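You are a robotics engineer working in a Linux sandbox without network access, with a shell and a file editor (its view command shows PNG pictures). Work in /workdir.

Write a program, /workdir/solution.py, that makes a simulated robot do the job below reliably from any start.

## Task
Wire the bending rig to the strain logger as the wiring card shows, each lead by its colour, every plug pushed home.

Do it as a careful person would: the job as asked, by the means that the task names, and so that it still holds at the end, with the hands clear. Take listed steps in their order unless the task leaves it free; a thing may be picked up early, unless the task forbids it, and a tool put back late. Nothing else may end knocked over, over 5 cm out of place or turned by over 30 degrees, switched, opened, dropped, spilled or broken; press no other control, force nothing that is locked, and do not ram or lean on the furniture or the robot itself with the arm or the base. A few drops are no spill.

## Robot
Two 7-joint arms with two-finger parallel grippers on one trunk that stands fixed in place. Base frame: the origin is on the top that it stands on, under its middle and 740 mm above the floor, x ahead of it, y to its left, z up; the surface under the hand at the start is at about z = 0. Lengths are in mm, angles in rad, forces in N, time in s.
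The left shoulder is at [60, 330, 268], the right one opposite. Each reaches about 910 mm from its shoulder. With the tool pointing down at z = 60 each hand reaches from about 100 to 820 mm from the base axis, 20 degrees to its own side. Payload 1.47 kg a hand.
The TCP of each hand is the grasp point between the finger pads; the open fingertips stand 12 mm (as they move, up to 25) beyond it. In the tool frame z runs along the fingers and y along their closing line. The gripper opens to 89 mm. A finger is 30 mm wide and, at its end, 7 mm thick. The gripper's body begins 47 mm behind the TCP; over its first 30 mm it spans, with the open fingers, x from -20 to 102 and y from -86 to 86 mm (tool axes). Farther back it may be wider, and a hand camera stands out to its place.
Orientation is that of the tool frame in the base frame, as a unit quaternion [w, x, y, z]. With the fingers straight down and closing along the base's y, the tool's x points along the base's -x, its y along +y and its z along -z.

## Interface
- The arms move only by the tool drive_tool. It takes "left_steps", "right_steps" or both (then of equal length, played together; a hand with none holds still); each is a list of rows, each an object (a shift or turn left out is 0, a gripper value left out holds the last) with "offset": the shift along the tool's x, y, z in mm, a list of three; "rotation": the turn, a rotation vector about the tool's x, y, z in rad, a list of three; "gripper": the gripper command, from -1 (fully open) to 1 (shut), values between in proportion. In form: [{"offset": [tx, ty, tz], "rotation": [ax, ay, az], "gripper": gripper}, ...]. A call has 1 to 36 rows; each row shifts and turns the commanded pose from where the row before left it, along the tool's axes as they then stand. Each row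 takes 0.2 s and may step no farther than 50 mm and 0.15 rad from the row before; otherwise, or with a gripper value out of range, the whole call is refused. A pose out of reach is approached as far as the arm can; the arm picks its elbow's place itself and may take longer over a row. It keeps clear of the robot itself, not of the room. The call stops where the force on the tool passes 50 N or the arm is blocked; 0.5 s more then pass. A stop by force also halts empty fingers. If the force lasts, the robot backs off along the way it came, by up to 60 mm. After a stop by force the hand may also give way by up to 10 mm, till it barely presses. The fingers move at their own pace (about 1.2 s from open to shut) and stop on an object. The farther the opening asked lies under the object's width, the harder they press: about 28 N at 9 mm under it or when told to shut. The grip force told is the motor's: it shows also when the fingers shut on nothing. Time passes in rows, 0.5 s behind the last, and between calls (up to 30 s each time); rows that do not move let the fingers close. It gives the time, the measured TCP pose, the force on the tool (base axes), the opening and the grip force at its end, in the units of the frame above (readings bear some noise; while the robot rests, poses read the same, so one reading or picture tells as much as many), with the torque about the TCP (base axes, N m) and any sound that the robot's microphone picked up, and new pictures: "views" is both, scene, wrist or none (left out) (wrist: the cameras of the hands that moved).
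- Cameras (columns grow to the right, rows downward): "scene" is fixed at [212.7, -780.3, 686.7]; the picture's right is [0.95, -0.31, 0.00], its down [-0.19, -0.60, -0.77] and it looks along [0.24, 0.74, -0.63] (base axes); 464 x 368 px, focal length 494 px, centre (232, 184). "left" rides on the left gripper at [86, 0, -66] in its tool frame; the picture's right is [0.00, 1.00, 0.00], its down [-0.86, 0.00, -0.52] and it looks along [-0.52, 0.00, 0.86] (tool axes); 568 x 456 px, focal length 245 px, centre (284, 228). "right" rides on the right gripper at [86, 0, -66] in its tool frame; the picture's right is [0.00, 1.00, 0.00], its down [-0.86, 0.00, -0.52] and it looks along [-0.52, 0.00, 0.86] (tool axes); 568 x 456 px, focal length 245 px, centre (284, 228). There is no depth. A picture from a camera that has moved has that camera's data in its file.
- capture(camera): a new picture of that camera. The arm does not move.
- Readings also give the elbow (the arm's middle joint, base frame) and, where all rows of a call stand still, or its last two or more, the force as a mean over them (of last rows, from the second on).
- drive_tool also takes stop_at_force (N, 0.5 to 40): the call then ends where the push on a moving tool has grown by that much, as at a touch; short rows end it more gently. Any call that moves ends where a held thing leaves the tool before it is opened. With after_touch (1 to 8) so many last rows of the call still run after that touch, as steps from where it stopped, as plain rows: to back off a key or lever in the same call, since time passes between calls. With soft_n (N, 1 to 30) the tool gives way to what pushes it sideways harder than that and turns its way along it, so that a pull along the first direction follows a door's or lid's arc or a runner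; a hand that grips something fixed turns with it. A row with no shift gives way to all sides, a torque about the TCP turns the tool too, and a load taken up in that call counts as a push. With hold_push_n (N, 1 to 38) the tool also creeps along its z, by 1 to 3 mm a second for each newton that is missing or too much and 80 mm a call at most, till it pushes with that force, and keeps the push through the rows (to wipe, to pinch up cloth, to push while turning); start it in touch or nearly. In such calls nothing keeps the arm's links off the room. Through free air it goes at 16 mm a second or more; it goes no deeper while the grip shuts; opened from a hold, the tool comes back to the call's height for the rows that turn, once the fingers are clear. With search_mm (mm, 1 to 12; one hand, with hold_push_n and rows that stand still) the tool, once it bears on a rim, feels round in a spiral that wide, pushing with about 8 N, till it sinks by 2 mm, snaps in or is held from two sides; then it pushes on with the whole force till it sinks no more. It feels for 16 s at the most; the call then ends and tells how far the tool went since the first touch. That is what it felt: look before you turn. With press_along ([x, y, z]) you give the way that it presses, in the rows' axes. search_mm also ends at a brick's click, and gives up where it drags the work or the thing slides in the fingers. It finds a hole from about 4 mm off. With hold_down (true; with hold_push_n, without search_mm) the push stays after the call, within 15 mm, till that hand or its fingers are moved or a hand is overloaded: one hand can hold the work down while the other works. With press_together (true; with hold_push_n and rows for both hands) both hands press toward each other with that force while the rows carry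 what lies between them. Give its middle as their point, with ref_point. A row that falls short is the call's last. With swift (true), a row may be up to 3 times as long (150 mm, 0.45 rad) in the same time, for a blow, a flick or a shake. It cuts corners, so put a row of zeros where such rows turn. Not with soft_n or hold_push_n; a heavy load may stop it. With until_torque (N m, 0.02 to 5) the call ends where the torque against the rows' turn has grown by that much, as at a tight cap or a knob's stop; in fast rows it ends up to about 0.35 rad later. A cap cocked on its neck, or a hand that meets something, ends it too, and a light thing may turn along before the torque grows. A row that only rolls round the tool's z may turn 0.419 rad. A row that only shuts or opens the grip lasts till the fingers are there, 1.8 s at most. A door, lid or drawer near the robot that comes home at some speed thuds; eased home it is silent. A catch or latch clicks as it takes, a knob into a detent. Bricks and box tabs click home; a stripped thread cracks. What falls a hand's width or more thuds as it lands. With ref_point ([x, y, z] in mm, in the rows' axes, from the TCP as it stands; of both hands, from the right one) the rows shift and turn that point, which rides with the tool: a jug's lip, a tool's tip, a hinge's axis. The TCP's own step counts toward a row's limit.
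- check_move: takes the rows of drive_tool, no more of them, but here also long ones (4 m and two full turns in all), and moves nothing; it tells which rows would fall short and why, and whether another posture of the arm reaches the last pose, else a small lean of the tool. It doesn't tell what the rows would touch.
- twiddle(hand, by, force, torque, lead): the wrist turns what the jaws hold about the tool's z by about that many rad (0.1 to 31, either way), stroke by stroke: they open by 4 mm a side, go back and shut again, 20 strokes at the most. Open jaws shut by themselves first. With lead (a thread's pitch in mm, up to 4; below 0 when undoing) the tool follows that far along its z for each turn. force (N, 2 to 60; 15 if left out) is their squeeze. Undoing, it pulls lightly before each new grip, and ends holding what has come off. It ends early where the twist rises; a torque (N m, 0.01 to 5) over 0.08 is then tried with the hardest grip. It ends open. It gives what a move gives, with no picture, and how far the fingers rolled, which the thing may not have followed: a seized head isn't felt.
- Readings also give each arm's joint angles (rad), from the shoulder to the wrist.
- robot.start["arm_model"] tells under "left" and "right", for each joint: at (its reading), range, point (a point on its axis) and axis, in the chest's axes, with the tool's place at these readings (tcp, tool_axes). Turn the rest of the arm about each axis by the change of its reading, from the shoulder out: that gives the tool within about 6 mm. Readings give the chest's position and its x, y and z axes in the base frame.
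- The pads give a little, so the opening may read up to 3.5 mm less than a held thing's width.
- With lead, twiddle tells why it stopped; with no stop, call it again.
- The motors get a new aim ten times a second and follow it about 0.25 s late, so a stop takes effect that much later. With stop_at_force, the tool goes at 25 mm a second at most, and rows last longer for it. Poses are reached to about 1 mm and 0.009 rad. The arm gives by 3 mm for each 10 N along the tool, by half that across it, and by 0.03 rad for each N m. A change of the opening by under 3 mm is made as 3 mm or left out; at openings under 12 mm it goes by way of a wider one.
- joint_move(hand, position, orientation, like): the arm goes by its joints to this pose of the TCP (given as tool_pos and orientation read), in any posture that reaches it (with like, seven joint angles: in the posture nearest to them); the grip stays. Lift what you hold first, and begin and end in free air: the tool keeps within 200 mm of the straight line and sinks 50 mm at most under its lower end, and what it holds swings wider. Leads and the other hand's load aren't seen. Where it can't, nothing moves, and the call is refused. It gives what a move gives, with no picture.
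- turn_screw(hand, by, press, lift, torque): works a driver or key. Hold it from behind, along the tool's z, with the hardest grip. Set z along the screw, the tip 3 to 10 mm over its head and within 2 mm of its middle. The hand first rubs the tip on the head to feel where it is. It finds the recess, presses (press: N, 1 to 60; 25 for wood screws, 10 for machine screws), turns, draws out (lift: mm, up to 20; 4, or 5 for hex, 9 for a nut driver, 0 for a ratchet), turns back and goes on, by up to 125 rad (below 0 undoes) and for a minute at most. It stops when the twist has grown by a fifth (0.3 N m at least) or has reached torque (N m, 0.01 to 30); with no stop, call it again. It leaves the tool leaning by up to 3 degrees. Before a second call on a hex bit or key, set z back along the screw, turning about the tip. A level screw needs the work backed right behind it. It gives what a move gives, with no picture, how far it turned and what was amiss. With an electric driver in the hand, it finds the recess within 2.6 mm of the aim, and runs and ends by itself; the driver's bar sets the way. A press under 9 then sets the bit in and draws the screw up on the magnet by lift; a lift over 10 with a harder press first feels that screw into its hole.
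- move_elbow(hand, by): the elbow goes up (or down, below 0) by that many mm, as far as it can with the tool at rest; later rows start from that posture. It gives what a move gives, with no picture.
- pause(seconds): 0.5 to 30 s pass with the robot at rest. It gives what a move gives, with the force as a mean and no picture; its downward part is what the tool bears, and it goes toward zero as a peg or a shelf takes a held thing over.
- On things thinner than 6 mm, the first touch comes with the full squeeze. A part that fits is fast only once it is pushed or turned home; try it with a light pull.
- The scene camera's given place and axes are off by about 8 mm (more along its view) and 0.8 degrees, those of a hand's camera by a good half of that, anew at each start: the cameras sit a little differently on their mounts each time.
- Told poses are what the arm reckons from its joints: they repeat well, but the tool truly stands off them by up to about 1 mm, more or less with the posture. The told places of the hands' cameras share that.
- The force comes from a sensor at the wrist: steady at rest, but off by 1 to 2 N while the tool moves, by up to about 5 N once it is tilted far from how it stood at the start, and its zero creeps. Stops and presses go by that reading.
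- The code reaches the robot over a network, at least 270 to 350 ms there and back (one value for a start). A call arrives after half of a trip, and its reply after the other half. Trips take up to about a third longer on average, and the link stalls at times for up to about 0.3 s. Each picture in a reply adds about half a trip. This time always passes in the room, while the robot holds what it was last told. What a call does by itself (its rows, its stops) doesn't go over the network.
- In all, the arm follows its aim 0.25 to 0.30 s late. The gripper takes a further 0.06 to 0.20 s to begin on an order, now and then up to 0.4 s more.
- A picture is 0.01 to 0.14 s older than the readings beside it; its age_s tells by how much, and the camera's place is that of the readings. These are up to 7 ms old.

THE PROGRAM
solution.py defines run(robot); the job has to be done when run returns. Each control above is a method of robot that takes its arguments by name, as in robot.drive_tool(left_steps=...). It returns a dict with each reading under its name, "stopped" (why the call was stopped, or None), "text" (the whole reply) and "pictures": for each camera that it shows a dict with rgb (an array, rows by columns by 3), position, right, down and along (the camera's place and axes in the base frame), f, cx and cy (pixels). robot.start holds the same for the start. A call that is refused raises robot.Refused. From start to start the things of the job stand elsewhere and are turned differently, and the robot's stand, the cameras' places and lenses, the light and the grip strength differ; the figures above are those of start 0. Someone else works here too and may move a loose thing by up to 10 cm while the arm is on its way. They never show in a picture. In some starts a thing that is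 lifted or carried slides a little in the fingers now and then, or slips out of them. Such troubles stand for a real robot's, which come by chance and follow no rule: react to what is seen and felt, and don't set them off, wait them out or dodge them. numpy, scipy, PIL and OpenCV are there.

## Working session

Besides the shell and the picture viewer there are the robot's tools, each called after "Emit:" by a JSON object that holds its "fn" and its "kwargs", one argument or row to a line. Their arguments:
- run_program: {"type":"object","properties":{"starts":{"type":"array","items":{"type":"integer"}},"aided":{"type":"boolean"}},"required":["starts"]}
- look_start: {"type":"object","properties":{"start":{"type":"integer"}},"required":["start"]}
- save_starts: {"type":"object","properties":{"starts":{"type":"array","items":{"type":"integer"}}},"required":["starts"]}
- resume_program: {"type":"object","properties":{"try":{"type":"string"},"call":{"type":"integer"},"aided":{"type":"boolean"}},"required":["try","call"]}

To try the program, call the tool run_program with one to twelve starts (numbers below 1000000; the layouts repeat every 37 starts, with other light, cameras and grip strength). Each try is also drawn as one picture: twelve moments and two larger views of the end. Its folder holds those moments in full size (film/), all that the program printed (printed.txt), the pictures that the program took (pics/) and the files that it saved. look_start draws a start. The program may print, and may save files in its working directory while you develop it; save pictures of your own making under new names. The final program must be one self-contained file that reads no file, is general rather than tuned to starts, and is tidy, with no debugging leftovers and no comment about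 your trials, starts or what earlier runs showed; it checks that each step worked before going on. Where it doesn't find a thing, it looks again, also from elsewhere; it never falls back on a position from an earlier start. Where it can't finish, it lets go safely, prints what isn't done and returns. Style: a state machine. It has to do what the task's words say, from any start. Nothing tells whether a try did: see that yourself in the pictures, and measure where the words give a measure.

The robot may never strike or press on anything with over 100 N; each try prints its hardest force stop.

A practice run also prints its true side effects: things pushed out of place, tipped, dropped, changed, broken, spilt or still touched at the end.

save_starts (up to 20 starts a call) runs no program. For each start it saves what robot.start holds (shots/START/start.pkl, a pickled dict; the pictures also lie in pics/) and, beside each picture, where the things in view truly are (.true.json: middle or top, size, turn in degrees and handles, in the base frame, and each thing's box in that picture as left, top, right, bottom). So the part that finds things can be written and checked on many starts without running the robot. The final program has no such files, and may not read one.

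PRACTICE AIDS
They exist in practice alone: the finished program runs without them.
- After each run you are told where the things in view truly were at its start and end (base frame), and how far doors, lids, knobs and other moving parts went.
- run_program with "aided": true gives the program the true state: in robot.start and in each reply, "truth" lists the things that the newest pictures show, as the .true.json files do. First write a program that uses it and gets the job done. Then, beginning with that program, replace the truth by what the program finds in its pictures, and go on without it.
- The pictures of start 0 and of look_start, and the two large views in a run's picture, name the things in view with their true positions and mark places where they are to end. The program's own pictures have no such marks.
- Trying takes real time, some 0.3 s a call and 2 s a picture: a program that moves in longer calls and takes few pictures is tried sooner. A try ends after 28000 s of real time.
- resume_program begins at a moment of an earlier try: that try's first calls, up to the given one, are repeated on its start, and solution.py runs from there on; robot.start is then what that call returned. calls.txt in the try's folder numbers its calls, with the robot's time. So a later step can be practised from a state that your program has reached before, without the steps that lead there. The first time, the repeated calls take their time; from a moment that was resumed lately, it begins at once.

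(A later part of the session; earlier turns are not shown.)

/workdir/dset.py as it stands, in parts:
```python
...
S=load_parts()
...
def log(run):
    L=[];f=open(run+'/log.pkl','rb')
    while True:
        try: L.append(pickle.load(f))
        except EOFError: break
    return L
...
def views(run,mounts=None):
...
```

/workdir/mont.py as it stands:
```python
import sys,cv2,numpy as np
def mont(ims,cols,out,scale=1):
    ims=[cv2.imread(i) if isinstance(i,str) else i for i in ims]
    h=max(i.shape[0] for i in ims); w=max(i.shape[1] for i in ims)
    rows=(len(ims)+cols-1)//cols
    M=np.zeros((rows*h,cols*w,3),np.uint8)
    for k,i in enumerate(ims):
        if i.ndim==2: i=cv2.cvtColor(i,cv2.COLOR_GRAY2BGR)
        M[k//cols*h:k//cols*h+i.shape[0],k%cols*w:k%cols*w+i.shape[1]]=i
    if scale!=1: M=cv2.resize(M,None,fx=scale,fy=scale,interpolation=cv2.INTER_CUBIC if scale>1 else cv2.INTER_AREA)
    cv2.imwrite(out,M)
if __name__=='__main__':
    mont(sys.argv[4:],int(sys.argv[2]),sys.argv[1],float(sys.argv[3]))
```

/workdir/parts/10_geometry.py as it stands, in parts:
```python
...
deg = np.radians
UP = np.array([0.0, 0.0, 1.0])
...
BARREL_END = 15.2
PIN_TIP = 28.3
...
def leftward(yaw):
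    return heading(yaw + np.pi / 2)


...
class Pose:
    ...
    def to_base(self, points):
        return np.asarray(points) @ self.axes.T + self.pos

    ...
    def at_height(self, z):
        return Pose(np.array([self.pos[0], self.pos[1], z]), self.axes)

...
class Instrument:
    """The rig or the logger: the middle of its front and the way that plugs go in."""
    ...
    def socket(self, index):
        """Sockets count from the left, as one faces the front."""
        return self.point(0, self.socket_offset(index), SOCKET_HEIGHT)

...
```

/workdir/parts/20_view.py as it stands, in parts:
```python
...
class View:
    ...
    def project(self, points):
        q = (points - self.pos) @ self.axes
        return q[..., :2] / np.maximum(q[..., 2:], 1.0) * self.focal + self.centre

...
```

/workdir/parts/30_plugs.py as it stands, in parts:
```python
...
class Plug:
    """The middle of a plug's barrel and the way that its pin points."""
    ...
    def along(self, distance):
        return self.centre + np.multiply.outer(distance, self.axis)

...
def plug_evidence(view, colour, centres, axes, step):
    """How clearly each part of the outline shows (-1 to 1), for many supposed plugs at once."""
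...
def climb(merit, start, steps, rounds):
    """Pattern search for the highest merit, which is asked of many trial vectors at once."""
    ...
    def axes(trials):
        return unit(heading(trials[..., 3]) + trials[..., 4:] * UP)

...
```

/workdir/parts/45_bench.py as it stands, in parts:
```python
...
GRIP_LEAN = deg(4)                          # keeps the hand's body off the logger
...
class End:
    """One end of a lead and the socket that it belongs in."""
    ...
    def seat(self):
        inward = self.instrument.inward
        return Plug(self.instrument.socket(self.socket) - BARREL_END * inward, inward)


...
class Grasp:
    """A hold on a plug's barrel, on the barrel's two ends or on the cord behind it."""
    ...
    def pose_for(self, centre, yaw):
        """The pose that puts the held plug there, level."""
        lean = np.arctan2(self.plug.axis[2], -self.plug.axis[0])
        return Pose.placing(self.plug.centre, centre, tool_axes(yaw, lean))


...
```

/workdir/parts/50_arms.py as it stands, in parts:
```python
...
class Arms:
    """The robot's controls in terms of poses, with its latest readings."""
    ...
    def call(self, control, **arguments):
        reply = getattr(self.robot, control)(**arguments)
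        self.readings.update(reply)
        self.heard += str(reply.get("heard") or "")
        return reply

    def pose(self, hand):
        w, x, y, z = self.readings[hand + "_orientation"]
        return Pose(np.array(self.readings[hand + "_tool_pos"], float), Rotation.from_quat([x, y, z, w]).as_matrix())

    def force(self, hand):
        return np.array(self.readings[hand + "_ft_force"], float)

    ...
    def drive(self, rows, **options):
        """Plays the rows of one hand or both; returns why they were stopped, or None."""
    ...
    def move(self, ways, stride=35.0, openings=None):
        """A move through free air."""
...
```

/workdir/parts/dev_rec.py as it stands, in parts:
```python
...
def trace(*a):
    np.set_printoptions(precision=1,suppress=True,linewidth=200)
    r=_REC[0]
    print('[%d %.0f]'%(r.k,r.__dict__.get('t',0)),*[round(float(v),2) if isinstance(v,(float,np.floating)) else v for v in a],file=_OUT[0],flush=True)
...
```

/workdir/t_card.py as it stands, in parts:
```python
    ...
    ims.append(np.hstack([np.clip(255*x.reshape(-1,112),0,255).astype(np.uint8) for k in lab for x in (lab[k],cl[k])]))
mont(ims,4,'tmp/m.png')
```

```bash
cd /workdir; wc -l parts/[0-9]*; grep -v -E "STATE|PIC survey" runs/012_start0/out.txt | grep -v -E "seen (red|blue|orange|green)" | head -75 | cut -c1-210
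```

```text
  176 parts/10_geometry.py
  238 parts/20_view.py
  215 parts/30_plugs.py
   93 parts/40_card.py
  201 parts/45_bench.py
   97 parts/50_arms.py
  443 parts/60_job.py
 1463 total
[26 32] cal left 7 30 0.14 [-0.3 -2.8 -6.9  0.1  0.4  0.1] [458.  158.3  -0.8]
[48 58] cal right 7 31 0.15 [-1.6 -2.4  5.7 -0.   0.   0.7] [ 435.9 -162.5   -3.7]
[50 63] PIC card 0.04
[52 65] PIC card 0.05
[52 65] wiring [('g', 0), ('g', 1), ('r', 1), ('r', 0), ('y', 2), ('y', 3), ('b', 3), ('b', 2), ('w', 4), ('w', 5), ('o', 5), ('o', 4)] None
[55 70] seen yellow [(423, 267, 87, 84), (402, -258, -93, 84)]
[55 70] seen white [(372, 234, 91, 83), (371, -292, -90, 83)]
[57 70] shift options white right [('ends', 'right', np.float64(1.0)), ('cord', 'right', np.float64(2.58))]
[59 76] PIC close white right [(array([0.5, 0.8]), 0, 84)]
[61 83] down white right ends cost 1.0 touched True off [0.8 0.6 0.6] [ 0.2 -0.1  2.4] z 7.0
[63 86] gap 29.9 [ 0.3 -1.2  3.3] 35.8
[63 86] shift by [-39.  -67.5   0. ] from [ 371.9 -290.6   35.8]
[71 101] seen yellow [(422, 267, 88, 84), (402, -259, -93, 84)]
[71 101] seen white [(372, 165, 86, 80), (331, -362, -91, 81)]
[71 101] choose yellow left None 37.6
[72 101] shift options yellow left [('ends', 'left', np.float64(1.2))]
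[74 106] PIC close yellow left [(array([-0.3,  0.6]), 1, 87)]
[76 114] down yellow left ends cost 1.1 touched True off [0.8 1.3 0.5] [ 0.4 -0.4  1.7] z 7.0
[78 117] gap 29.9 [-0.2  0.6  3.5] 35.9
[78 117] shift by [-57.2 -33.    0. ] from [422.1 269.1  35.9]
[86 130] seen yellow [(365, 236, 88, 84), (402, -277, -95, 84)]
[86 130] seen white [(372, 165, 87, 75), (332, -362, -91, 81)]
[87 130] choose yellow left ('left', 26, np.float64(0.0)) 94.28
[87 130] choose yellow right None 26.36
[88 130] shift options yellow right [('ends', 'right', np.float64(2.1))]
[90 136] PIC close yellow right [(array([ 0.2, -0.3]), 1, 87)]
[92 145] down yellow right ends cost 1.46 touched True off [0.4 0.5 0.4] [-0.5 -1.   1.9] z 7.0
[94 148] gap 29.9 [ 0.3 -1.1  3.3] 35.1
[94 148] shift by [ -32.6 -121.7    0. ] from [ 397.3 -276.7   35.1]
[102 164] seen yellow [(362, 125, 95, 83), (369, -402, -96, 83)]
[102 164] seen white [(375, 152, 91, 79), (330, -374, -95, 80)]
[103 164] choose white left ('left', 26, np.float64(6.48)) 82.44
[105 164] shift options white left [('cord', 'left', np.float64(2.66)), ('ends', 'left', np.float64(4.5))]
[109 181] down white left cord cost 2.66 touched True off [ 0.4 -0.4  2.9] [-0.2  0.2  1.4] z 7.0
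[114 187] seen yellow [(362, 126, 96, 84), (369, -401, -96, 84)]
[114 187] seen white [(375, 153, 91, 79), (330, -374, -95, 79)]
[115 187] choose yellow left ('left', 26, np.float64(7.52)) 95.19
[117 187] shift options yellow left [('cord', 'left', np.float64(2.85)), ('ends', 'left', np.float64(4.8))]
[121 204] down yellow left cord cost 2.85 touched True off [ 0.  -0.1 -0.1] [ 0.2 -0.1  0.9] z 7.0
[123 207] gap 3.2 [0.4 0.1 0.9] 26.1
[123 207] shift by [-60.6 -35.    0. ] from [366.2  -7.4  26.1]
[132 224] seen yellow [(331, 86, 71, 85), (386, -424, -95, 84)]
[132 224] seen white [(356, 106, 60, 79), (329, -400, -107, 80)]
[133 224] choose green left ('left', 23, np.float64(0.1)) 126.85
[134 224] choose green right ('right', 23, np.float64(0.1)) 100.2
[136 230] PIC close green left [(array([0. , 0.8]), 0, 81)]
[138 238] down green left barrel cost 0.0 touched True off [ 0.5  0.1 -0.7] [0.1 0.1 0.9] z 7.0
[140 241] gap 14.0 [0.3 0.3 0.6] 27.1
[141 241] PIC close green right [(array([0.5, 0.1]), -1, 77)]
[143 248] down green right barrel cost 0.0 touched True off [ 0.7 -0.   3.4] [ 0.3 -0.7  1.6] z 7.0
[145 251] gap 14.0 [ 0.4 -0.1  0.9] 30.2
[147 256] PIC held green left track True [-0.2  0.3  0. ] hold [-6.7  0.  20.6] gap 14.0 TRUE [-6.9 -0.1 20.6] 90
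[150 264] heard snap
[150 264] push 20 tip [13.7 -0.2 -1.1] [-1.2  0.2  0.3] snap ft hand): it sank and bears again, or is held from two sides; the commanded pose is now th
[154 269] PIC held green right track True [-0.5  0.1  0.1] hold [-6.7  0.  23.7] gap 14.0 TRUE [-5.9  0.3 23.4] 90
[157 284] push 20 tip [10.4  1.  -0.2] [-0.4 -0.2 -0.1]  ght hand): it sank and bears again, or is held from two sides; the commanded pose is now t
[158 298] push 25 tip [11.5  0.8 -3.2] [-1.3 -0.1 -0.1]  ght hand): it sank and bears again, or is held from two sides; the commanded pose is now t
[159 308] push 30 tip [19.3  2.9 -2.6] [-1.   0.2 -0.2]  ght hand): it sank and bears again, or is held from two sides; the commanded pose is now t
[167 326] seen yellow [(340, 99, 90, 84), (391, -425, -85, 83)]
[167 326] seen white [(361, 117, 76, 72), (330, -405, -102, 79)]
[168 326] choose white left ('left', 23, np.float64(5.71)) 96.5
[169 326] shift options white left [('ends', 'left', np.float64(3.39))]
[171 335] PIC close white left [(array([-0.4,  0.7]), 0, 75)]
[173 342] down white left ends cost 3.47 touched True off [ 0.7 -0.   1.8] [1.  0.6 2. ] z 7.0
[175 346] gap 29.9 [0.3 0.6 1.2] 36.1
[175 346] shift by [ 0. 42.  0.] from [365.6 116.2  36.1]
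[183 362] seen yellow [(336, 99, 91, 85), (392, -425, -84, 83)]
[183 362] seen white [(362, 159, 78, 79), (330, -366, -89, 82)]
[184 362] choose white left ('left', 26, np.float64(0.0)) 95.83
[185 362] choose white right ('right', 26, np.float64(0.0)) 109.56
[187 368] PIC close white left [(array([-0.3,  1.4]), -1, 82)]
[189 375] down white left barrel cost 0.0 touched True off [-0.4 -1.  -0.5] [0.6 0.3 1.2] z 7.0
[191 378] gap 13.6 [0.2 0.2 0.8] 26.8
[192 378] PIC close white right [(array([ 0.6, -2.3]), 0, 70)]
[194 385] down white right barrel cost 0.0 touched True off [ 0.4 -0.5 -0.4] [-0.1 -0.5  1.1] z 7.0
```

View /workdir/runs/012_start1/film.png

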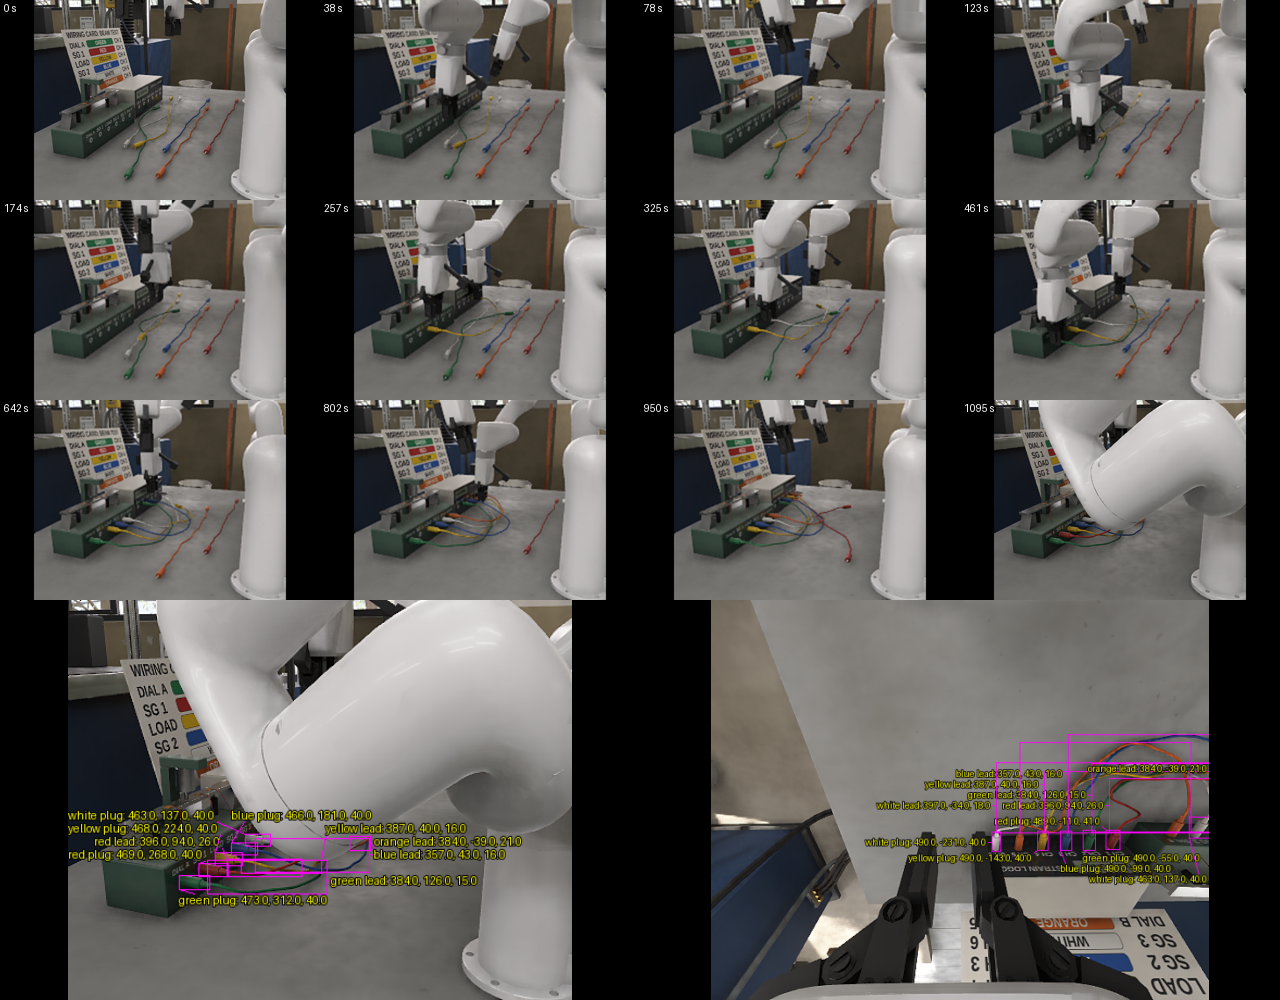

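```bash
cd /workdir && for s in 0 1 5 12; do echo "== $s"; tail -1 runs/012_start$s/out.txt; python3 - <<E
import re
o=''
for l in open('runs/012_start$s/out.txt'):
    l=re.sub(r' +',' ',l)
    if 'PIC held' in l:
        m=re.search(r'\[(\d+) .*held (\w+) (\w)\w+ track (\w)\w+ (\[.*?\])',l); o+='\n%s %s %s %s%s'%(m[1],m[2][:3],m[3],m[4],m[5])
    elif '] push' in l:
        m=re.search(r'push (\d+) tip (\[.*?\]) \[.*?\] (\w*)',l); o+=' | %s%s%s'%(m[1],m[2],'SNAP' if 'snap' in m[3] else '')
    elif 'STOP' in l or 'LOST' in l or 'REFUSED' in l: o+='\n   '+l.strip()[:100]
print(o)
E
done | cut -c1-170
```

```text
== 0
[915 2155] END real 4303 cpu 65

147 gre l T[-0.2 0.3 0. ] | 20[13.7 -0.2 -1.1]SNAP
154 gre r T[-0.5 0.1 0.1] | 20[10.4 1. -0.2] | 25[11.5 0.8 -3.2] | 30[19.3 2.9 -2.6]
198 whi l T[ 0.5 -0.4 -0.1] | 20[13.5 0.1 -0.4]SNAP
205 whi r T[ 2.3 1.4 -1. ] | 20[15.5 0.1 -1.2] | 25[44.8 -6.9 -1.1]SNAP
247 blu l T[-0.5 0.1 0.1]
   [250 511] STOP stopped in row 3 (left hand): the held thing left the tool; the commanded pose is now | 20[ 9.3 -0.6 2.1] | 25[20. -2.2 2.1] | 30[ 20.1 -11.8 11.4]
   [253 540] LOST left blue 0.0
358 yel l T[ 0.3 0.1 -0. ] | 20[ 2.9 0.1 -1.1]SNAP
365 yel r F[0. 0. 0.] | 20[13.6 4.6 -5.6] | 25[16.7 1.3 -3.1] | 30[23.8 -1.8 -8.4]
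388 gre r F[0. 0. 0.] | 20[2.9 7. 1.7]
409 gre r F[0. 0. 0.] | 20[ 4.1 2. -6. ]
429 yel r F[0. 0. 0.] | 20[13.4 7.5 1.8] | 25[13.4 13.1 -2.8] | 30[14.3 20.2 -6.1]
451 yel r F[0. 0. 0.] | 20[15.1 5.8 -1.6] | 25[14.3 12.8 2.9] | 30[14.6 11.7 -2.8]
498 ora l T[-0. -0.2 -0.1] | 20[ 9.6 0.2 -0.6] | 25[12.5 0.7 -4.2] | 30[12.7 0.5 -5.7]
   [505 1217] STOP stopped in row 3 (left hand): the held thing left the tool; the commanded pose is no
624 gre r F[0. 0. 0.] | 20[ 3.6 5.7 -2.1]
691 gre r F[0. 0. 0.] | 20[3. 6.9 1. ]
752 gre r F[0. 0. 0.] | 20[ 3.4 7.5 -0.6]
808 red l T[-4.6 4.1 -2.5] | 20[ 9.4 0.2 -0.3] | 25[10.4 0.4 -2.8] | 30[12.7 -0. -8. ]
820 red r T[ 11. -11.5 5.9] | 20[12. 1. -0.9]SNAP
837 red l T[ 0.3 -0. -0.6] | 20[ 7.9 0.1 -0.3] | 25[ 8.5 -0.2 -2.1] | 30[11.9 0.4 -8.5]
859 red l T[-0.1 -0. -0.1] | 20[ 8.2 0.2 -0.6] | 25[ 8.9 0.5 -2.1] | 30[10.8 0.6 -8.6]
881 red l T[-0.2 0. 0. ] | 20[ 8.8 0.3 -0.1] | 25[ 9.7 0.5 -2.5] | 30[15.1 0.4 -6.7]SNAP
== 1
[471 1095] END real 2676 cpu 27

133 yel l T[ 0.1 0.1 -0. ]
   [136 224] STOP stopped in row 3 (left hand): the force on the tool passed its limit at 58 N (the rea | 20[15.4 -0.6 -0.1]SNAP
140 yel r T[-0.1 0.1 0.1] | 20[ 9.7 -0.4 -1.2] | 25[10. -0.3 -2.8] | 30[10.5 -0.4 -3.1]
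168 whi l T[0.4 0.1 0.1] | 20[13.7 -1.2 -1.7]SNAP
175 whi r T[ 0.3 -0. 0. ] | 20[13.6 -0.8 -0.8]SNAP
192 yel r T[-0.3 -0. -0. ] | 20[ 7.4 -0.4 -0.1] | 25[ 9.1 -0.9 -5.1] | 30[ 9.4 -1.1 -4. ]
220 gre l T[-0.3 0. -0. ] | 20[ 9.9 -0.7 -0.7] | 25[14.9 -0.5 -2.3]SNAP
228 gre r T[ 1. -0.2 0.1] | 20[13.4 -0.6 -0.9]SNAP
245 yel r T[-0.1 -0.1 0. ] | 20[ 8.9 -0.4 0.2] | 25[ 9.8 -0.6 -2.7] | 30[11.6 -0.6 -3.2]
273 blu l T[-0.4 0.1 -0.1] | 20[14.5 -0.9 -0.4]SNAP
281 blu r T[ 0.2 -0.1 0.1] | 20[ 9.9 -0.6 -1.7] | 25[10.7 -0.8 -3.5] | 30[17.8 -0.5 -3.3]SNAP
300 yel r T[ 2.5 0.4 -0.6] | 20[ 9.5 -0.5 -0.7] | 25[10. -0.4 -2.6] | 30[11.9 -0.7 -3.1]
328 ora l T[-0. -0.8 0.1] | 20[14.4 -0.4 -0.9]SNAP
336 ora r T[ 0.6 -0.4 0.2] | 20[13. -0.4 -1. ]SNAP
353 yel r T[-0.1 0.1 -0. ] | 20[ 9.1 -0.6 0.1] | 25[ 9.4 -0.6 -0.4] | 30[ 9.5 -0.7 -1. ]
375 yel r T[ 0. 0.1 -0.1] | 20[ 8.7 -0.6 -1.8] | 25[12.7 -0.9 -4.3] | 30[40.6 -4.5 -2.5]SNAP
445 red l T[0.1 0.9 0. ] | 20[12.3 -0.9 -0.3] | 25[12.8 -0.8 -1.6]SNAP
454 red r F[0. 0. 0.] | 20[25.1 -5.6 -0.9] | 25[32.3 -2.9 -2.7]SNAP
== 5
[484 1040] END real 2076 cpu 36

117 whi l T[0.2 0.2 0.1] | 20[ 9.5 -0.3 -0.6] | 25[15.3 -0.1 -4.4]SNAP
125 whi r T[0.2 0.5 0. ] | 20[13.8 -0.6 -0.9]SNAP
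154 ora l T[-0.1 -0.1 0. ] | 20[ 9.6 0.1 -0.3] | 25[11.1 -0. -3.5] | 30[11.9 0.1 -9.1]
167 ora r T[-0. -0.1 0. ] | 20[10.8 -0.5 -0.5] | 25[12.4 -0.6 -2.8] | 30[13.4 -0.8 -3.3]SNAP
187 ora l T[ 0. -0.1 -0. ] | 20[ 5.3 -0.2 3. ]
   [191 422] STOP stopped in row 3 (left hand): the held thing left the tool; the commanded pose is now | 25[12. 0.3 12.3] | 30[20.3 -3.2 12.8]
   [193 443] LOST left orange 0.0
333 gre l T[-0.1 -0.2 -0. ] | 20[12.5 0.2 -0.5] | 25[13.5 0.2 -2. ]SNAP
341 gre r T[-0.4 -0.4 0. ] | 20[14.5 -0.3 -0.8]SNAP
382 blu l T[-0. 0.2 0. ] | 20[14.9 0.1 -0.8]SNAP
390 blu r T[ 0.2 0. -0.1] | 20[14.2 -0.4 -0.9]SNAP
413 yel l T[ 0.1 -0. -0. ] | 20[11.1 0. -1.3]
   [417 902] STOP stopped in row 3 (left hand): the force on the tool passed its limit at 50 N (the rea | 25[12.9 -0.2 -1.2]SNAP
421 yel r T[-0. -0.1 -0.1] | 20[14.2 -0.5 -1. ]SNAP
460 red l T[ 0.1 -0.2 0. ] | 20[13.9 0.1 -0.3]SNAP
468 red r T[ 0.4 -0.2 0. ] | 20[14.4 -0.2 -0.4]SNAP
== 12
[1044 2480] END real 6255 cpu 91

136 blu l T[-0.1 0. -0. ] | 20[10.5 0.4 -0.3] | 25[11.7 0.1 -1.6] | 30[12.7 0.1 -3.1]
   [143 252] STOP stopped in row 3 (left hand): the held thing left the tool; the commanded pose is now
284 whi l T[-0. -0.3 0. ] | 20[10.7 0.5 -1. ] | 25[11.3 0.8 -4.1] | 30[11.6 0.7 -5.7]
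296 whi r T[-0.1 -0.4 -0.1] | 20[14.4 0.6 -1. ]SNAP
319 yel l T[-0.1 0.5 0. ] | 20[ 9.8 0. -0.1]
   [323 621] STOP stopped in row 3 (left hand): the force on the tool passed its limit at 50 N (the rea | 25[11.9 0.1 -1.2] | 30[14.7 0.2 -1.6]SNAP
328 yel r T[-0. 0.1 0.1] | 20[4.9 0.4 1.1]
441 gre l T[-0. 0.3 -0.1] | 20[14. -0.1 -0.6]SNAP
448 gre r T[-0.2 0.4 0. ] | 20[ 9.9 0.2 -1.1] | 25[11.5 0.2 -3.3] | 30[40.3 8.9 -1.7]SNAP
658 ora l T[ 0.8 -0.4 0. ] | 20[12.8 0.2 -0.5]SNAP
666 ora r F[0. 0. 0.] | 20[ 5.2 -1.5 -0.9] | 25[ 5.6 -3.5 9.8] | 30[ 6.1 -5.9 6.3]
688 ora r F[0. 0. 0.] | 20[ 5.5 -4.3 1.9] | 25[ 5.2 -7.9 4.6] | 30[ 5.9 -5.3 16.1]
710 ora r F[0. 0. 0.] | 20[ 4.6 -7.9 2.8]
   [731 1474] STOP stopped in row 10 (left hand): the force on the tool passed its limit at 55 N (the r
   [732 1475] LOST left yellow 2.8
766 ora r F[0. 0. 0.] | 20[ 4.9 -7.7 2.8]
818 ora r F[0. 0. 0.] | 20[ 5.9 -7.4 0.9] | 25[ 5.7 -10.7 10.2] | 30[ 6.7 -18.8 9.7]
846 red l F[0. 0. 0.] | 20[ 5.3 -7.1 -0.8]SNAP
854 red r F[0. 0. 0.] | 20[28.1 -6.9 1.1] | 25[29.2 -4. 12.2] | 30[30.5 -9.5 7.7]
894 red r F[0. 0. 0.] | 20[28.6 -5.8 1.8] | 25[28.7 -5.8 13.5] | 30[29.5 -9.4 7.5]
917 red r F[0. 0. 0.] | 20[29.2 -1.8 -1.2] | 25[28.9 -6. 2.7] | 30[ 28.4 -12.2 8.6]
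955 red r F[0. 0. 0.] | 20[ 29.1 -10.2 4.1] | 25[ 29.3 -10.7 15.3] | 30[ 29.3 -10.2 11.2]
978 red r F[0. 0. 0.] | 20[29.6 -8.6 2.1] | 25[30. -7.6 14. ] | 30[30.2 -7. 9.5]
1000 ora r F[0. 0. 0.] | 20[ 6.7 -5.2 -1. ] | 25[ 8.9 -4.6 10.2] | 30[16.6 -3.3 5.4]
1023 red r F[0. 0. 0.] | 20[31.2 -4.5 -2.8] | 25[31.5 -5.6 9.5] | 30[31.1 -6.5 3.3]
```

```bash
cd /workdir
cp solution.py tmp/sol_012.py; grep -h "PIC held" runs/012_start1/out.txt | cut -c1-170 | sed 's/track.*hold/hold/' | head -20; sed -n '138,146p' runs/012_start1/calls.txt | cut -c1-150
python3 - <<'E'
from dset import *
L=log('runs/012_start1')
for k in (136,143,144): print(L[k][2]['stopped'],L[k][2].get('heard'),'\n')
E
cat > mkexp.py <<'E'
import sys,re,pickle
from dset import *
C={}
for s,k in ((1,140),(0,154),(12,136),(5,154),(1,133)):
    r='runs/012_start%d'%s; L=log(r)
    l=[l for l in open(r+'/out.txt') if l.startswith('[%d '%k) and 'PIC held' in l][0]
    m=re.search(r'held (\w+) (\w+) track \w+ \[(.*?)\] hold \[(.*?)\]',l); h=m[2]
    sock=dict(green=(0,1),red=(1,0),yellow=(2,3),blue=(3,2),white=(4,5),orange=(5,4))[m[1]][h=='right']
    pl=pickle.load(open(r+'/cal.pkl','rb'))[1][h]+np.array(m[3].split(),float)/[1,1,57]
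    C[tuple(L[k-1][2][h+'_tool_pos'])]=(h,pl.tolist(),sock,[float(v) for v in m[4].split()])
src=''.join(open('parts/'+f).read() for f in ('10_geometry.py','20_view.py','30_plugs.py','45_bench.py','50_arms.py'))
open('solution.py','w').write(src+'\nCASES=%r\n'%C+open(sys.argv[1]).read()+open('parts/dev_rec.py').read())
E
cat > parts/dev_ins.py <<'E'
def run(robot):
    arms=Arms(robot); arms.call('pause',seconds=.5)
    h,pl,sock,hold=CASES[min(CASES,key=lambda p:np.linalg.norm(arms.pose(CASES[p][0]).pos-p))]
    I=Instrument('logger',np.array(pl)); end=End('',I,sock,h); seat=end.seat()
    g=Grasp(end,'barrel',h,None,26,0,Plug(np.array(hold),np.array([-np.cos(GRIP_LEAN),0,np.sin(GRIP_LEAN)])))
    A=np.column_stack([I.inward,leftward(I.yaw),UP])
    def at(d): return g.pose_for(seat.along(BARREL_END-PIN_TIP+d),seat.yaw)
    def tip(): return (arms.pose(h).to_base(g.plug.along(PIN_TIP))-I.socket(sock))@A
    def rot(): return Rotation.from_matrix(arms.pose(h).axes@at(0).axes.T).as_rotvec()@A*57.3
    arms.move({h:[at(-14).at_height(100),at(-10)]},12); arms.move({h:[at(-3)]},5); arms.call('pause',seconds=.5)
    f0=arms.force(h); t0=np.array(arms.readings[h+'_wrist_torque']); cmd=np.zeros(3)
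    def step(v,tag=''):
        cmd[:]+=v
        st=arms.drive({h:[{'offset':((A@v)@arms.pose(h).axes).tolist()},{},{}]})
        f=(arms.force(h)-f0); t=np.array(arms.readings[h+'_wrist_torque'])-t0
        t=t*1000-np.cross(arms.pose(h).axes@g.plug.along(PIN_TIP-5),f)
        trace(tag,'cmd',cmd,'tip',tip(),'rot',rot(),'F',f@A,'T',(t@A).round(),arms.heard)
        return f@A
    step(np.zeros(3)); f=step(np.array([0,*-tip()[1:]]))
    for k in range(30):
        f=step(np.array([2. if tip()[0]<6 else 1.,*np.clip(f[1:]*.1,-.6,.6)]))
        if 'snap' in arms.heard or f[0]<-30 or tip()[0]>20: break
    step(np.array([1.,0,0]))
E
python3 mkexp.py parts/dev_ins.py
```

```text
[133 216] PIC held yellow left hold [-6.4  0.  23.2] gap 13.7 TRUE [-5.5 -0.2 22.6] 88
[140 229] PIC held yellow right hold [-6.1 -0.  20.6] gap 13.7 TRUE [-6.2 -0.8 21.3] 90
[168 316] PIC held white left hold [-7.1  0.  23.4] gap 13.9 TRUE [-6.4 -0.5 23.8] 90
[175 328] PIC held white right hold [-7. -0. 21.] gap 13.9 TRUE [-6.4 -0.2 20.5] 90
[192 359] PIC held yellow right hold [-7.4 -0.  20.9] gap 13.7 TRUE [-9.3 -0.6 21.2] 90
[220 446] PIC held green left hold [-7.2  0.  20.5] gap 13.9 TRUE [-6.9 -0.6 20.9] 90
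[228 466] PIC held green right hold [-6.6  0.  22.8] gap 13.9 TRUE [-6.6 -0.3 22.7] 90
[245 497] PIC held yellow right hold [-6.8  0.  20.7] gap 13.7 TRUE [-6.6 -0.6 20.7] 89
[273 584] PIC held blue left hold [-7.5  0.  20.4] gap 13.7 TRUE [-7.4 -0.5 21.1] 90
[281 599] PIC held blue right hold [-7.7 -0.  20.8] gap 13.9 TRUE [-7.9  0.1 21.3] 90
[300 662] PIC held yellow right hold [-6.3  0.  20.7] gap 13.9 TRUE [-5.6 -0.2 19.8] 88
[328 752] PIC held orange left hold [-6.4  0.  20.6] gap 13.9 
[336 768] PIC held orange right hold [-6.3 -0.  20.8] gap 13.9 
[353 800] PIC held yellow right hold [-7.7  0.  20.7] gap 13.7 TRUE [-6.8 -0.7 21.3] 88
[375 858] PIC held yellow right hold [-6.8 -0.  22.3] gap 13.7 TRUE [-6.8 -0.3 22.1] 87
[445 1021] PIC held red left hold [-6.7 -0.  20.6] gap 13.7 TRUE [-6.8 -0.5 20.3] 90
[454 1043] PIC held red right hold [-6.8  0.  20.8] gap 13.7 TRUE [-6.8 -0.8 21.7] 90
138 227.4 s drive_tool
139 229.1 s drive_tool
140 229.3 s capture
141 232.4 s drive_tool
142 233.7 s drive_tool
143 243.3 s drive_tool
144 256.6 s drive_tool
145 265.1 s drive_tool
146 267.7 s drive_tool
stopped in row 3 (left hand): the force on the tool passed its limit at 58 N (the readings are from after the stop); the commanded pose is now the measured one snap 

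stopped in row 3 (right hand): it sank and bears again, or is held from two sides; the commanded pose is now the measured one None 

stopped in row 3 (right hand): it sank and bears again, or is held from two sides; the commanded pose is now the measured one None 
```

Emit:
{"fn": "resume_program", "kwargs": {
  "try": "012_start1",
  "call": 140
}}

```text
start 1: the program ran to its end; ended at 268 s after 25 calls; force stops 1, the hardest at 58 N; side effects: bl yellow b is still touched; picture: runs/013_start1/film.png
truly, at the start (base frame, mm): green lead middle [412.0, 132.0, 4.0]; green plug middle [345.0, 384.0, 7.0], turned 6.0 degrees; green plug middle [449.0, -120.0, 7.0], turned 164.0 degrees; red lead middle [170.0, -58.0, 3.0]; red plug middle [194.0, 206.0, 7.0], turned -5.0 degrees; red plug middle [146.0, -321.0, 7.0], turned -6.0 degrees; yellow lead middle [380.0, -17.0, 4.0]; yellow plug middle [386.0, 237.0, 7.0], turned 158.0 degrees; yellow plug middle [434.0, -275.0, 7.0], turned 6.0 degrees; blue lead middle [287.0, -33.0, 3.0]; blue plug middle [302.0, 232.0, 7.0], turned -4.0 degrees; blue plug middle [269.0, -297.0, 7.0], turned 176.0 degrees; white lead middle [405.0, -20.0, 3.0]; white plug middle [418.0, 240.0, 7.0], turned 7.0 degrees; white plug middle [396.0, -282.0, 7.0], turned -179.0 degrees; orange lead middle [266.0, 95.0, 3.0]
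truly, at the end (base frame, mm): green lead middle [385.0, 135.0, 5.0]; green plug middle [346.0, 388.0, 7.0], turned -175.0 degrees; green plug middle [307.0, -86.0, 7.0], turned -61.0 degrees; red lead middle [170.0, -58.0, 3.0]; red plug middle [194.0, 206.0, 7.0], turned -5.0 degrees; red plug middle [146.0, -321.0, 7.0], turned -6.0 degrees; yellow lead middle [365.0, 43.0, 16.0]; yellow plug middle [468.0, 224.0, 40.0], turned 88.0 degrees; yellow plug middle [461.0, -139.0, 41.0], turned 82.0 degrees; blue lead middle [287.0, -33.0, 3.0]; blue plug middle [302.0, 232.0, 7.0], turned -4.0 degrees; blue plug middle [269.0, -297.0, 7.0], turned 176.0 degrees; white lead middle [404.0, 36.0, 3.0]; white plug middle [388.0, 300.0, 7.0], turned 10.0 degrees; white plug middle [393.0, -228.0, 7.0], turned -2.0 degrees; orange lead middle [266.0, 95.0, 3.0]
```

```bash
cd /workdir; sed 's/  */ /g' runs/013_start1/out.txt
```

```text
[5 238] cmd [0. 0. 0.] tip [-3.3 -1.1 -0.1] rot [0.1 0.1 0.2] F [0.1 0. 0.1] T [-1. 25. -0.] 
[6 240] cmd [0. 1.1 0.1] tip [-3.5 -0.3 -0.2] rot [0.1 0.1 0.2] F [-0. 0.1 0.1] T [-12. 3. -3.] 
[7 241] cmd [2. 1.1 0.1] tip [-1.5 0.6 -0.3] rot [0.1 0.1 0.2] F [-0.1 -0.2 -0.1] T [ 45. -23. -4.] 
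[8 243] cmd [4. 1.1 0.1] tip [ 0.6 0.3 -0.2] rot [ 0.1 -0. 0.2] F [-0.2 -0.3 -0.1] T [ 57. -35. -1.] 
[9 244] cmd [6. 1. 0.1] tip [ 1.1 -0. -0.2] rot [0.1 0.1 0.2] F [-3. -1.2 1.5] T [64. -2. 7.] 
[10 246] cmd [8. 0.9 0.2] tip [ 1. -0.2 -0.3] rot [-0.1 0.3 0.2] F [-7.9 -1.5 4. ] T [ 79. -15. 5.] 
[11 247] cmd [10. 0.8 0.6] tip [ 1. -0.1 -0.4] rot [-0.1 0.6 0.3] F [-12.4 -1.4 6.2] T [ 66. -31. -0.] 
[12 249] cmd [12. 0.6 1.2] tip [ 1.1 -0.1 -0.3] rot [-0.2 0.7 0.3] F [-13.2 -1.2 5.1] T [ 41. -33. 5.] 
[13 250] cmd [14. 0.5 1.7] tip [ 1.1 -0.2 -0.4] rot [-0.2 0.9 0.4] F [-18. -1.6 7.5] T [ 77. -19. 5.] 
[14 252] cmd [16. 0.4 2.3] tip [ 1.2 -0.2 -0.5] rot [-0.3 1.2 0.5] F [-21.4 -1.1 7.3] T [ 44. -12. -10.] 
[15 253] cmd [18. 0.3 2.9] tip [ 8.5 -0.7 0.5] rot [-0.1 0.8 0.4] F [-9.6 0.4 0.7] T [ 3. 34. -5.] 
[16 254] cmd [19. 0.3 3. ] tip [ 8.4 -0.7 0.5] rot [-0.1 0.9 0.4] F [-12.1 -0.4 2.3] T [11. 21. -9.] 
[17 256] cmd [20. 0.3 3.2] tip [ 8.6 -0.6 0.4] rot [-0.1 1. 0.5] F [-14.2 0.1 3.2] T [ -1. 34. -16.] 
[18 257] cmd [21. 0.3 3.6] tip [ 8.6 -0.6 0.5] rot [-0.1 1.1 0.5] F [-13.1 0.9 1. ] T [ -9. 19. -11.] 
[19 259] cmd [22. 0.4 3.7] tip [ 8.7 -0.6 0.4] rot [-0.2 1.2 0.5] F [-15. 0.2 2.2] T [ 5. 15. -20.] 
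[20 260] cmd [23. 0.4 3.9] tip [ 9.1 -0.5 -0.1] rot [-0.3 1.4 0.4] F [-16.5 -0.3 3.2] T [-14. 23. -22.] 
[21 262] cmd [24. 0.4 4.2] tip [ 9.6 -0.5 -0.1] rot [-0.3 1.4 0.5] F [-18.7 0. 4.1] T [ 8. 25. -3.] 
[22 263] cmd [25. 0.4 4.6] tip [ 9.7 -0.4 0.2] rot [-0.3 1.5 0.5] F [-18.1 0.5 2.1] T [ 5. 45. 1.] 
[23 265] cmd [26. 0.4 4.8] tip [ 9.9 -0.4 0.1] rot [-0.3 1.6 0.5] F [-20.1 -0.2 3.3] T [ 1. 38. -6.] 
[24 266] heard snap
[24 266] cmd [27. 0.4 5.1] tip [13. -0.5 0.3] rot [-0.3 1.4 0.4] F [-15.7 -0.1 0.8] T [18. 58. -9.] snap
[25 268] cmd [28. 0.4 5.1] tip [13.1 -0.4 0.3] rot [-0.3 1.5 0.5] F [-18.3 0. 2.2] T [ 6. 34. -24.] snap
[25 268] END real 51 cpu 1
```

```bash
cd /workdir
for s in 0 1 5 12; do grep -h "PIC held" runs/012_start$s/out.txt | python3 -c "
import sys,re,numpy as np
for l in sys.stdin:
    m=re.search(r'\[(\d+) .*held (\w+) (\w).*hold \[(.*?)\] gap (\S+) TRUE \[(.*?)\] (\d+)',l)
    if m:
        e=np.array(m[6].split(),float)-np.array(m[4].split(),float)
        if abs(e).max()>1.6 or abs(int(m[7])-90)>3: print($s,m[1],m[2],m[3],m[4],e.round(1),m[7],m[5])
"; done; grep -E "^\[(3[89]|4[0-4])[0-9] " runs/012_start1/out.txt | grep -E "seen red|shift by|down|gap" | sed 's/  */ /g'| cut -c1-110; python3 - <<'E'
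from dset import *
for s in (1,12):
  L=log('runs/012_start%d'%s); K=[int(l[1:].split()[0]) for l in open('runs/012_start%d/out.txt'%s) if 'PIC survey' in l]
  K=[k for k in K if abs(L[k][2].get('left_tool_pos',L[k-2][2].get('left_tool_pos',[0]))[0]-370)<3]
  for k in K[::len(K)//5]:
    r=[x[2] for x in L[:k] if 'left_elbow' in x[2]][-1]; print(s,k,*[np.array(r[h+n]) for h in S.HANDS for n in ('_elbow','_joint angles')])
E
```

```text
0 205 white r -6.5 -0.  20.9 [ 5.1 -0.4 -0.5] 90 13.6
0 247 blue l -6.3  0.  26.3 [1.7 0.1 0.2] 90 12.9
0 358 yellow l -6.2  0.  22.1 [-10.6  -0.1   0.5] 90 13.6
0 409 green r -7.3  0.  20.5 [0.7 0.4 0. ] 86 13.6
0 451 yellow r -6.4 -0.  20.6 [ 1.2  0.3 -1.5] 82 13.6
0 624 green r -6.7  0.  20.6 [ 1.2 -0.  -0.7] 85 13.6
1 192 yellow r -7.4 -0.  20.9 [-1.9 -0.6  0.3] 90 13.7
5 187 orange l -6.7  0.  19.1 [-4.5  0.3  4.7] 93 13.7
12 328 yellow r -7.3 -0.  23.7 [-0.7  0.  -2.1] 79 14.0
12 955 red r -6.1 -0.  20.5 [ 1.2 -0.2 -2.1] 81 14.0
12 978 red r -7.3 -0.  20.8 [ 1.9  0.  -2.1] 79 13.6
12 1023 red r -6.7  0.  23.4 [ 2.1 -0.4 -2.9] 74 13.6
[385 906] seen red [(194, 206, 85, 85), (147, -320, -95, 81)]
[402 923] down red right cord cost 2.46 touched True off [-0.2 0.7 0.3] [ 0.2 -0.2 0.3] z 7.0
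[404 926] gap 2.9 [0.5 0. 0.2] 26.3
[404 926] shift by [181.9 105. 0. ] from [ 162. -151.3 26.3]
[414 950] seen red [(184, 251, 89, 86), (257, -191, -137, 80)]
[420 967] down red left ends cost 1.39 touched True off [-0.2 -0.2 0.1] [ 0.3 -0.7 0.6] z 7.0
[422 970] gap 30.0 [0.9 0.3 3.7] 35.0
[422 970] shift by [ -0. -102. 0.] from [190.6 248.7 35. ]
[430 988] seen red [(168, 164, 127, 86), (256, -200, -155, 77)]
[436 1002] down red left barrel cost 0.0 touched True off [-0.8 -0.2 -0.4] [ 0.3 -0.9 0.4] z 7.0
[438 1005] gap 13.7 [ 0.4 -0.4 0.1] 27.1
[441 1012] down red right barrel cost 0.0 touched True off [-0.6 0. -0.1] [ 0.2 -0.2 0.9] z 7.0
[443 1015] gap 13.7 [ 0.5 -0.1 0.3] 27.3
[445 1021] PIC held red left track True [0.1 0.9 0. ] hold [-6.7 -0. 20.6] gap 13.7 TRUE [-6.8 -0.5 20.3] 90
1 56 [123.1 488.3 512.1] [ 1.7 -0.7 -1.   2.1 -0.4  1.6 -2.3] [  34.  -342.1  563.8] [ 0.4 -0.3 -0.   2.1  0.1  1.5 -2.8]
1 105 [106.9 470.1 527. ] [ 1.6 -0.6 -1.   2.1 -0.3  1.6 -2.4] [  65.  -407.8  555.1] [ 1.2 -0.4 -0.7  2.1 -0.1  1.5 -2.6]
1 204 [ 67. 415. 553.] [ 1.2 -0.4 -0.7  2.1 -0.1  1.5 -2.6] [  45.9 -368.   562.8] [ 0.7 -0.3 -0.4  2.1  0.   1.5 -2.7]
1 258 [ 82.9 439.  543.8] [ 1.4 -0.5 -0.9  2.1 -0.2  1.6 -2.5] [  33.2 -341.   564. ] [ 0.4 -0.3 -0.   2.1  0.1  1.5 -2.8]
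1 344 [ 52.1 386.  560. ] [ 0.9 -0.3 -0.5  2.1 -0.   1.5 -2.7] [  26.  -320.1  564. ] [ 0.1 -0.3  0.2  2.1  0.1  1.5 -2.9]
1 385 [ 51.1 385.9 560. ] [ 0.9 -0.3 -0.5  2.1 -0.   1.5 -2.7] [  27.  -316.   563.9] [ 0.  -0.3  0.3  2.1  0.1  1.5 -2.9]
12 55 [ 30.9 334.1 564. ] [ 0.3 -0.3  0.1  2.1  0.1  1.5 -2.8] [  46.1 -375.9  562.2] [ 0.8 -0.3 -0.4  2.1 -0.   1.5 -2.7]
12 207 [ 31.9 330.1 564.1] [ 0.2 -0.3  0.1  2.1  0.1  1.5 -2.9] [  69.  -417.9  552. ] [ 1.2 -0.4 -0.8  2.1 -0.1  1.5 -2.6]
12 417 [ 26.8 321.1 564. ] [ 0.1 -0.3  0.2  2.1  0.1  1.5 -2.9] [  51. -380.  561.] [ 0.9 -0.3 -0.5  2.1 -0.   1.5 -2.7]
12 607 [ 23.9 310.  563. ] [-0.1 -0.3  0.4  2.1  0.2  1.5 -2.9] [ 126.2 -492.1  509. ] [ 1.7 -0.7 -1.   2.1 -0.4  1.6 -2.3]
12 777 [ 32.  336.7 564. ] [ 0.3 -0.3  0.   2.1  0.1  1.5 -2.8] [ 199.  -535.1  434. ] [ 2.  -1.1 -1.1  2.1 -0.6  1.8 -2. ]
12 968 [ 35.7 349.9 563.9] [ 0.5 -0.3 -0.1  2.1  0.1  1.5 -2.8] [ 168.1 -525.9  465.1] [ 1.9 -0.9 -1.1  2.1 -0.6  1.7 -2.1]
```

```bash
cd /workdir && cat >> parts/30_plugs.py <<'E'


def held_plug(view, colour, expected):
    """The plug between the fingers, in the tool frame; it may have slid or tipped since it was taken."""
    def placed(trials):
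        x, z, pitch = np.moveaxis(trials, -1, 0)
        return np.stack([x, 0 * x, z], axis=-1), np.stack([-np.cos(pitch), 0 * x, np.sin(pitch)], axis=-1)

    start = np.array([expected.centre[0], expected.centre[2], np.arcsin(expected.axis[2])])

    def merit(trials, step=0.8):
        centres, axes = placed(trials)
        parts = plug_evidence(view, colour, view.tool.to_base(centres), axes @ view.tool.axes.T, step)
        return parts @ HELD_WEIGHTS - 0.002 * np.linalg.norm((trials - start) / HELD_SPREAD, axis=1)

    trials = start + np.array(list(itertools.product(np.arange(-16, 17, 1.5), range(-8, 9, 2), deg([-20, -10, 0, 10, 20]))))
    rough = trials[np.argsort(-merit(trials, 1.6))[:6]]
    best, score = max((climb(merit, trial, (1, 1, deg(3)), 20) for trial in rough), key=lambda found: found[1])
    return Plug(*placed(best), score)
HELD_WEIGHTS=np.array([1,1,1,1,2,2,0.5,1,0])/9.5
HELD_SPREAD=np.array([3,1,deg(3)])
E
cat > t_held.py <<'E'
from dset import *
from mont import mont
def cases(runs):
    C=[]
    for r in runs:
        V={d['k']:d for d in views(r)}
        for l in open(r+'/out.txt'):
            m=re.search(r'\[(\d+) .*PIC held (\w+) (\w).*hold \[(.*?)\] .*gap (\S+) TRUE \[(.*?)\] (\d+)',l)
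            if m: C.append((r[-2:]+' '+m[1],m[2],V[int(m[1])]['view'],np.array(m[4].split(),float),np.array(m[6].split(),float),int(m[7])))
    return C
if __name__=='__main__':
    C=cases(sys.argv[1:]); E=[]; ims=[]
    for n,c,v,hold,tr,tilt in C:
        p=S.held_plug(v,c,S.Plug(hold,np.array([-np.cos(.07),0,np.sin(.07)])))
        a=np.radians(4+tilt-90); T=S.Plug(tr,np.array([-np.cos(a),0,np.sin(a)]))
        e=np.r_[(p.centre-tr)[::2],np.degrees(np.arcsin(p.axis[2])-a),(p.along(28)-T.along(28))[2],p.score*100]; E.append(e)
        if abs(e[3])>2.5 or abs(e[0])>2.5 or abs(tilt-90)>6: print(n,c,tilt,e)
        if abs(e[3])>2.5 or abs(tilt-90)>6 or abs(tr-hold).max()>3:
            u,w=np.round(v.project(v.tool.to_base([-7,0,20]))).astype(int); im=cv2.resize(v.rgb[w-70:w+60,u-35:u+35,::-1].astype(np.uint8),None,fx=2,fy=2)
            cv2.putText(im,n+' %d'%tilt,(2,12),0,.45,(0,255,255)); ims.append(im)
    print(len(E),np.percentile(E,[0,10,50,90,100],axis=0)); mont(ims[:24],12,'tmp/m.png')
E
python3 t_held.py runs/012_start{0,1,5,12}; python3 -c "
from dset import *
L=log('runs/012_start1'); print(L[-1][2]['left_elbow'],L[-1][2]['left_joint angles'],min(r['left_elbow'][2] for _,_,r in L if 'left_elbow' in r))"
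```

```text
t0 147 green 90 [ 12.8  -8.1  -5.6 -10.8  44.8]
t0 154 green 90 [-4.3  3.3 -1.6  2.5 43.2]
t0 198 white 90 [-16.7   0.5  22.6  11.1  42.3]
t0 205 white 90 [  2.7  -6.1 -14.3 -13.   42.9]
t0 358 yellow 90 [ 12.9 -11.7  10.8  -6.5  63.2]
t0 365 yellow 90 [-4.   4.  -3.9  2.1 54.4]
t0 388 green 89 [-2.7  1.6  4.8  3.9 37.5]
t0 409 green 86 [ 0.2 -2.4 13.6  4.2 38.3]
t0 429 yellow 91 [ 2.6 -3.4  3.8 -1.5 62.1]
t0 451 yellow 82 [-14.2  12.5   5.2  15.   55.3]
t0 624 green 85 [-2.8  2.3  6.7  5.6 43.1]
t0 691 green 87 [-3.8  2.4  2.1  3.4 41.3]
t0 752 green 87 [ -6.9  10.  -24.6  -1.7  41. ]
t0 808 red 90 [ 6.5 -7.1  7.7 -3.4 57.5]
t0 837 red 88 [ 8.9 -9.8 16.4 -1.9 49.7]
t0 859 red 88 [ 11.  -10.8  16.8  -2.8  54. ]
t0 881 red 87 [ 10.  -10.8  19.8  -1.3  43.9]
t1 168 white 90 [-13.2 -12.3 -22.9 -23.3  50. ]
t1 175 white 90 [-14.9  -6.2  -0.8  -6.6  46.3]
t1 192 yellow 90 [ 5.1 -4.5 -1.6 -5.3 50.9]
t1 220 green 90 [ -0.6   3.4 -40.1 -15.   41.6]
t1 273 blue 90 [ 3.2 -3.8  5.3 -1.2 40.6]
t1 281 blue 90 [ 3.6 -3.3 -1.5 -4.  50.8]
t1 353 yellow 88 [ 4.9 -4.7  3.4 -3.1 36. ]
t1 445 red 90 [ 6.4 -5.7  9.9 -0.9 48.4]
t5 117 white 89 [-8.5 -5.3 30.3  8.6 44.5]
t5 125 white 90 [-18.4  -7.7   8.6  -3.5  43.1]
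t5 154 orange 90 [ 7.4 -7.7  7.1 -4.3 47.2]
t5 187 orange 93 [ 4.7 -4.4 -4.7 -6.7 62.2]
t5 382 blue 90 [  7.9 -10.4  14.4  -3.5  45.9]
t5 390 blue 90 [ -9.7  10.6 -16.6   2.5  51.5]
t5 413 yellow 90 [ 8.6 -9.2  7.8 -5.4 56.3]
12 284 white 90 [ -6.8 -14.7   1.4 -14.   49.6]
12 296 white 90 [-10.   -9.8  -0.2  -9.9  48.3]
12 319 yellow 90 [ 4.6 -4.2  3.2 -2.7 57.4]
12 328 yellow 79 [ 7.8 -7.  26.2  5.6 52.6]
12 441 green 90 [ -5.8   8.1 -40.7 -10.6  42.5]
12 448 green 90 [ -9.3  12.  -30.8  -2.6  40.6]
12 846 red 90 [ 2.6 -2.6  9.3  1.9 54.8]
12 854 red 90 [ 6.3 -6.6  8.3 -2.6 51.9]
12 894 red 93 [ 6.3 -5.9  2.4 -4.8 53.3]
12 955 red 81 [-14.2  14.1   0.5  14.3  52. ]
12 978 red 79 [ 1.4 -2.5 22.5  8.4 48.3]
12 1023 red 74 [-0.4 -0.9 33.7 15.3 48.7]
61 [[-18.4 -14.7 -40.7 -23.3  36. ]
 [-10.   -9.8 -14.3  -9.9  41. ]
 [  0.1  -2.4   2.4  -0.9  50.5]
 [  7.9   4.   16.8   5.6  63.2]
 [ 12.9  14.1  33.7  15.3  70.7]]
[146.0, 612.1, 306.0] [1.758, -1.58, -0.67, 2.445, -0.808, 2.107, -1.864] 245.8
```

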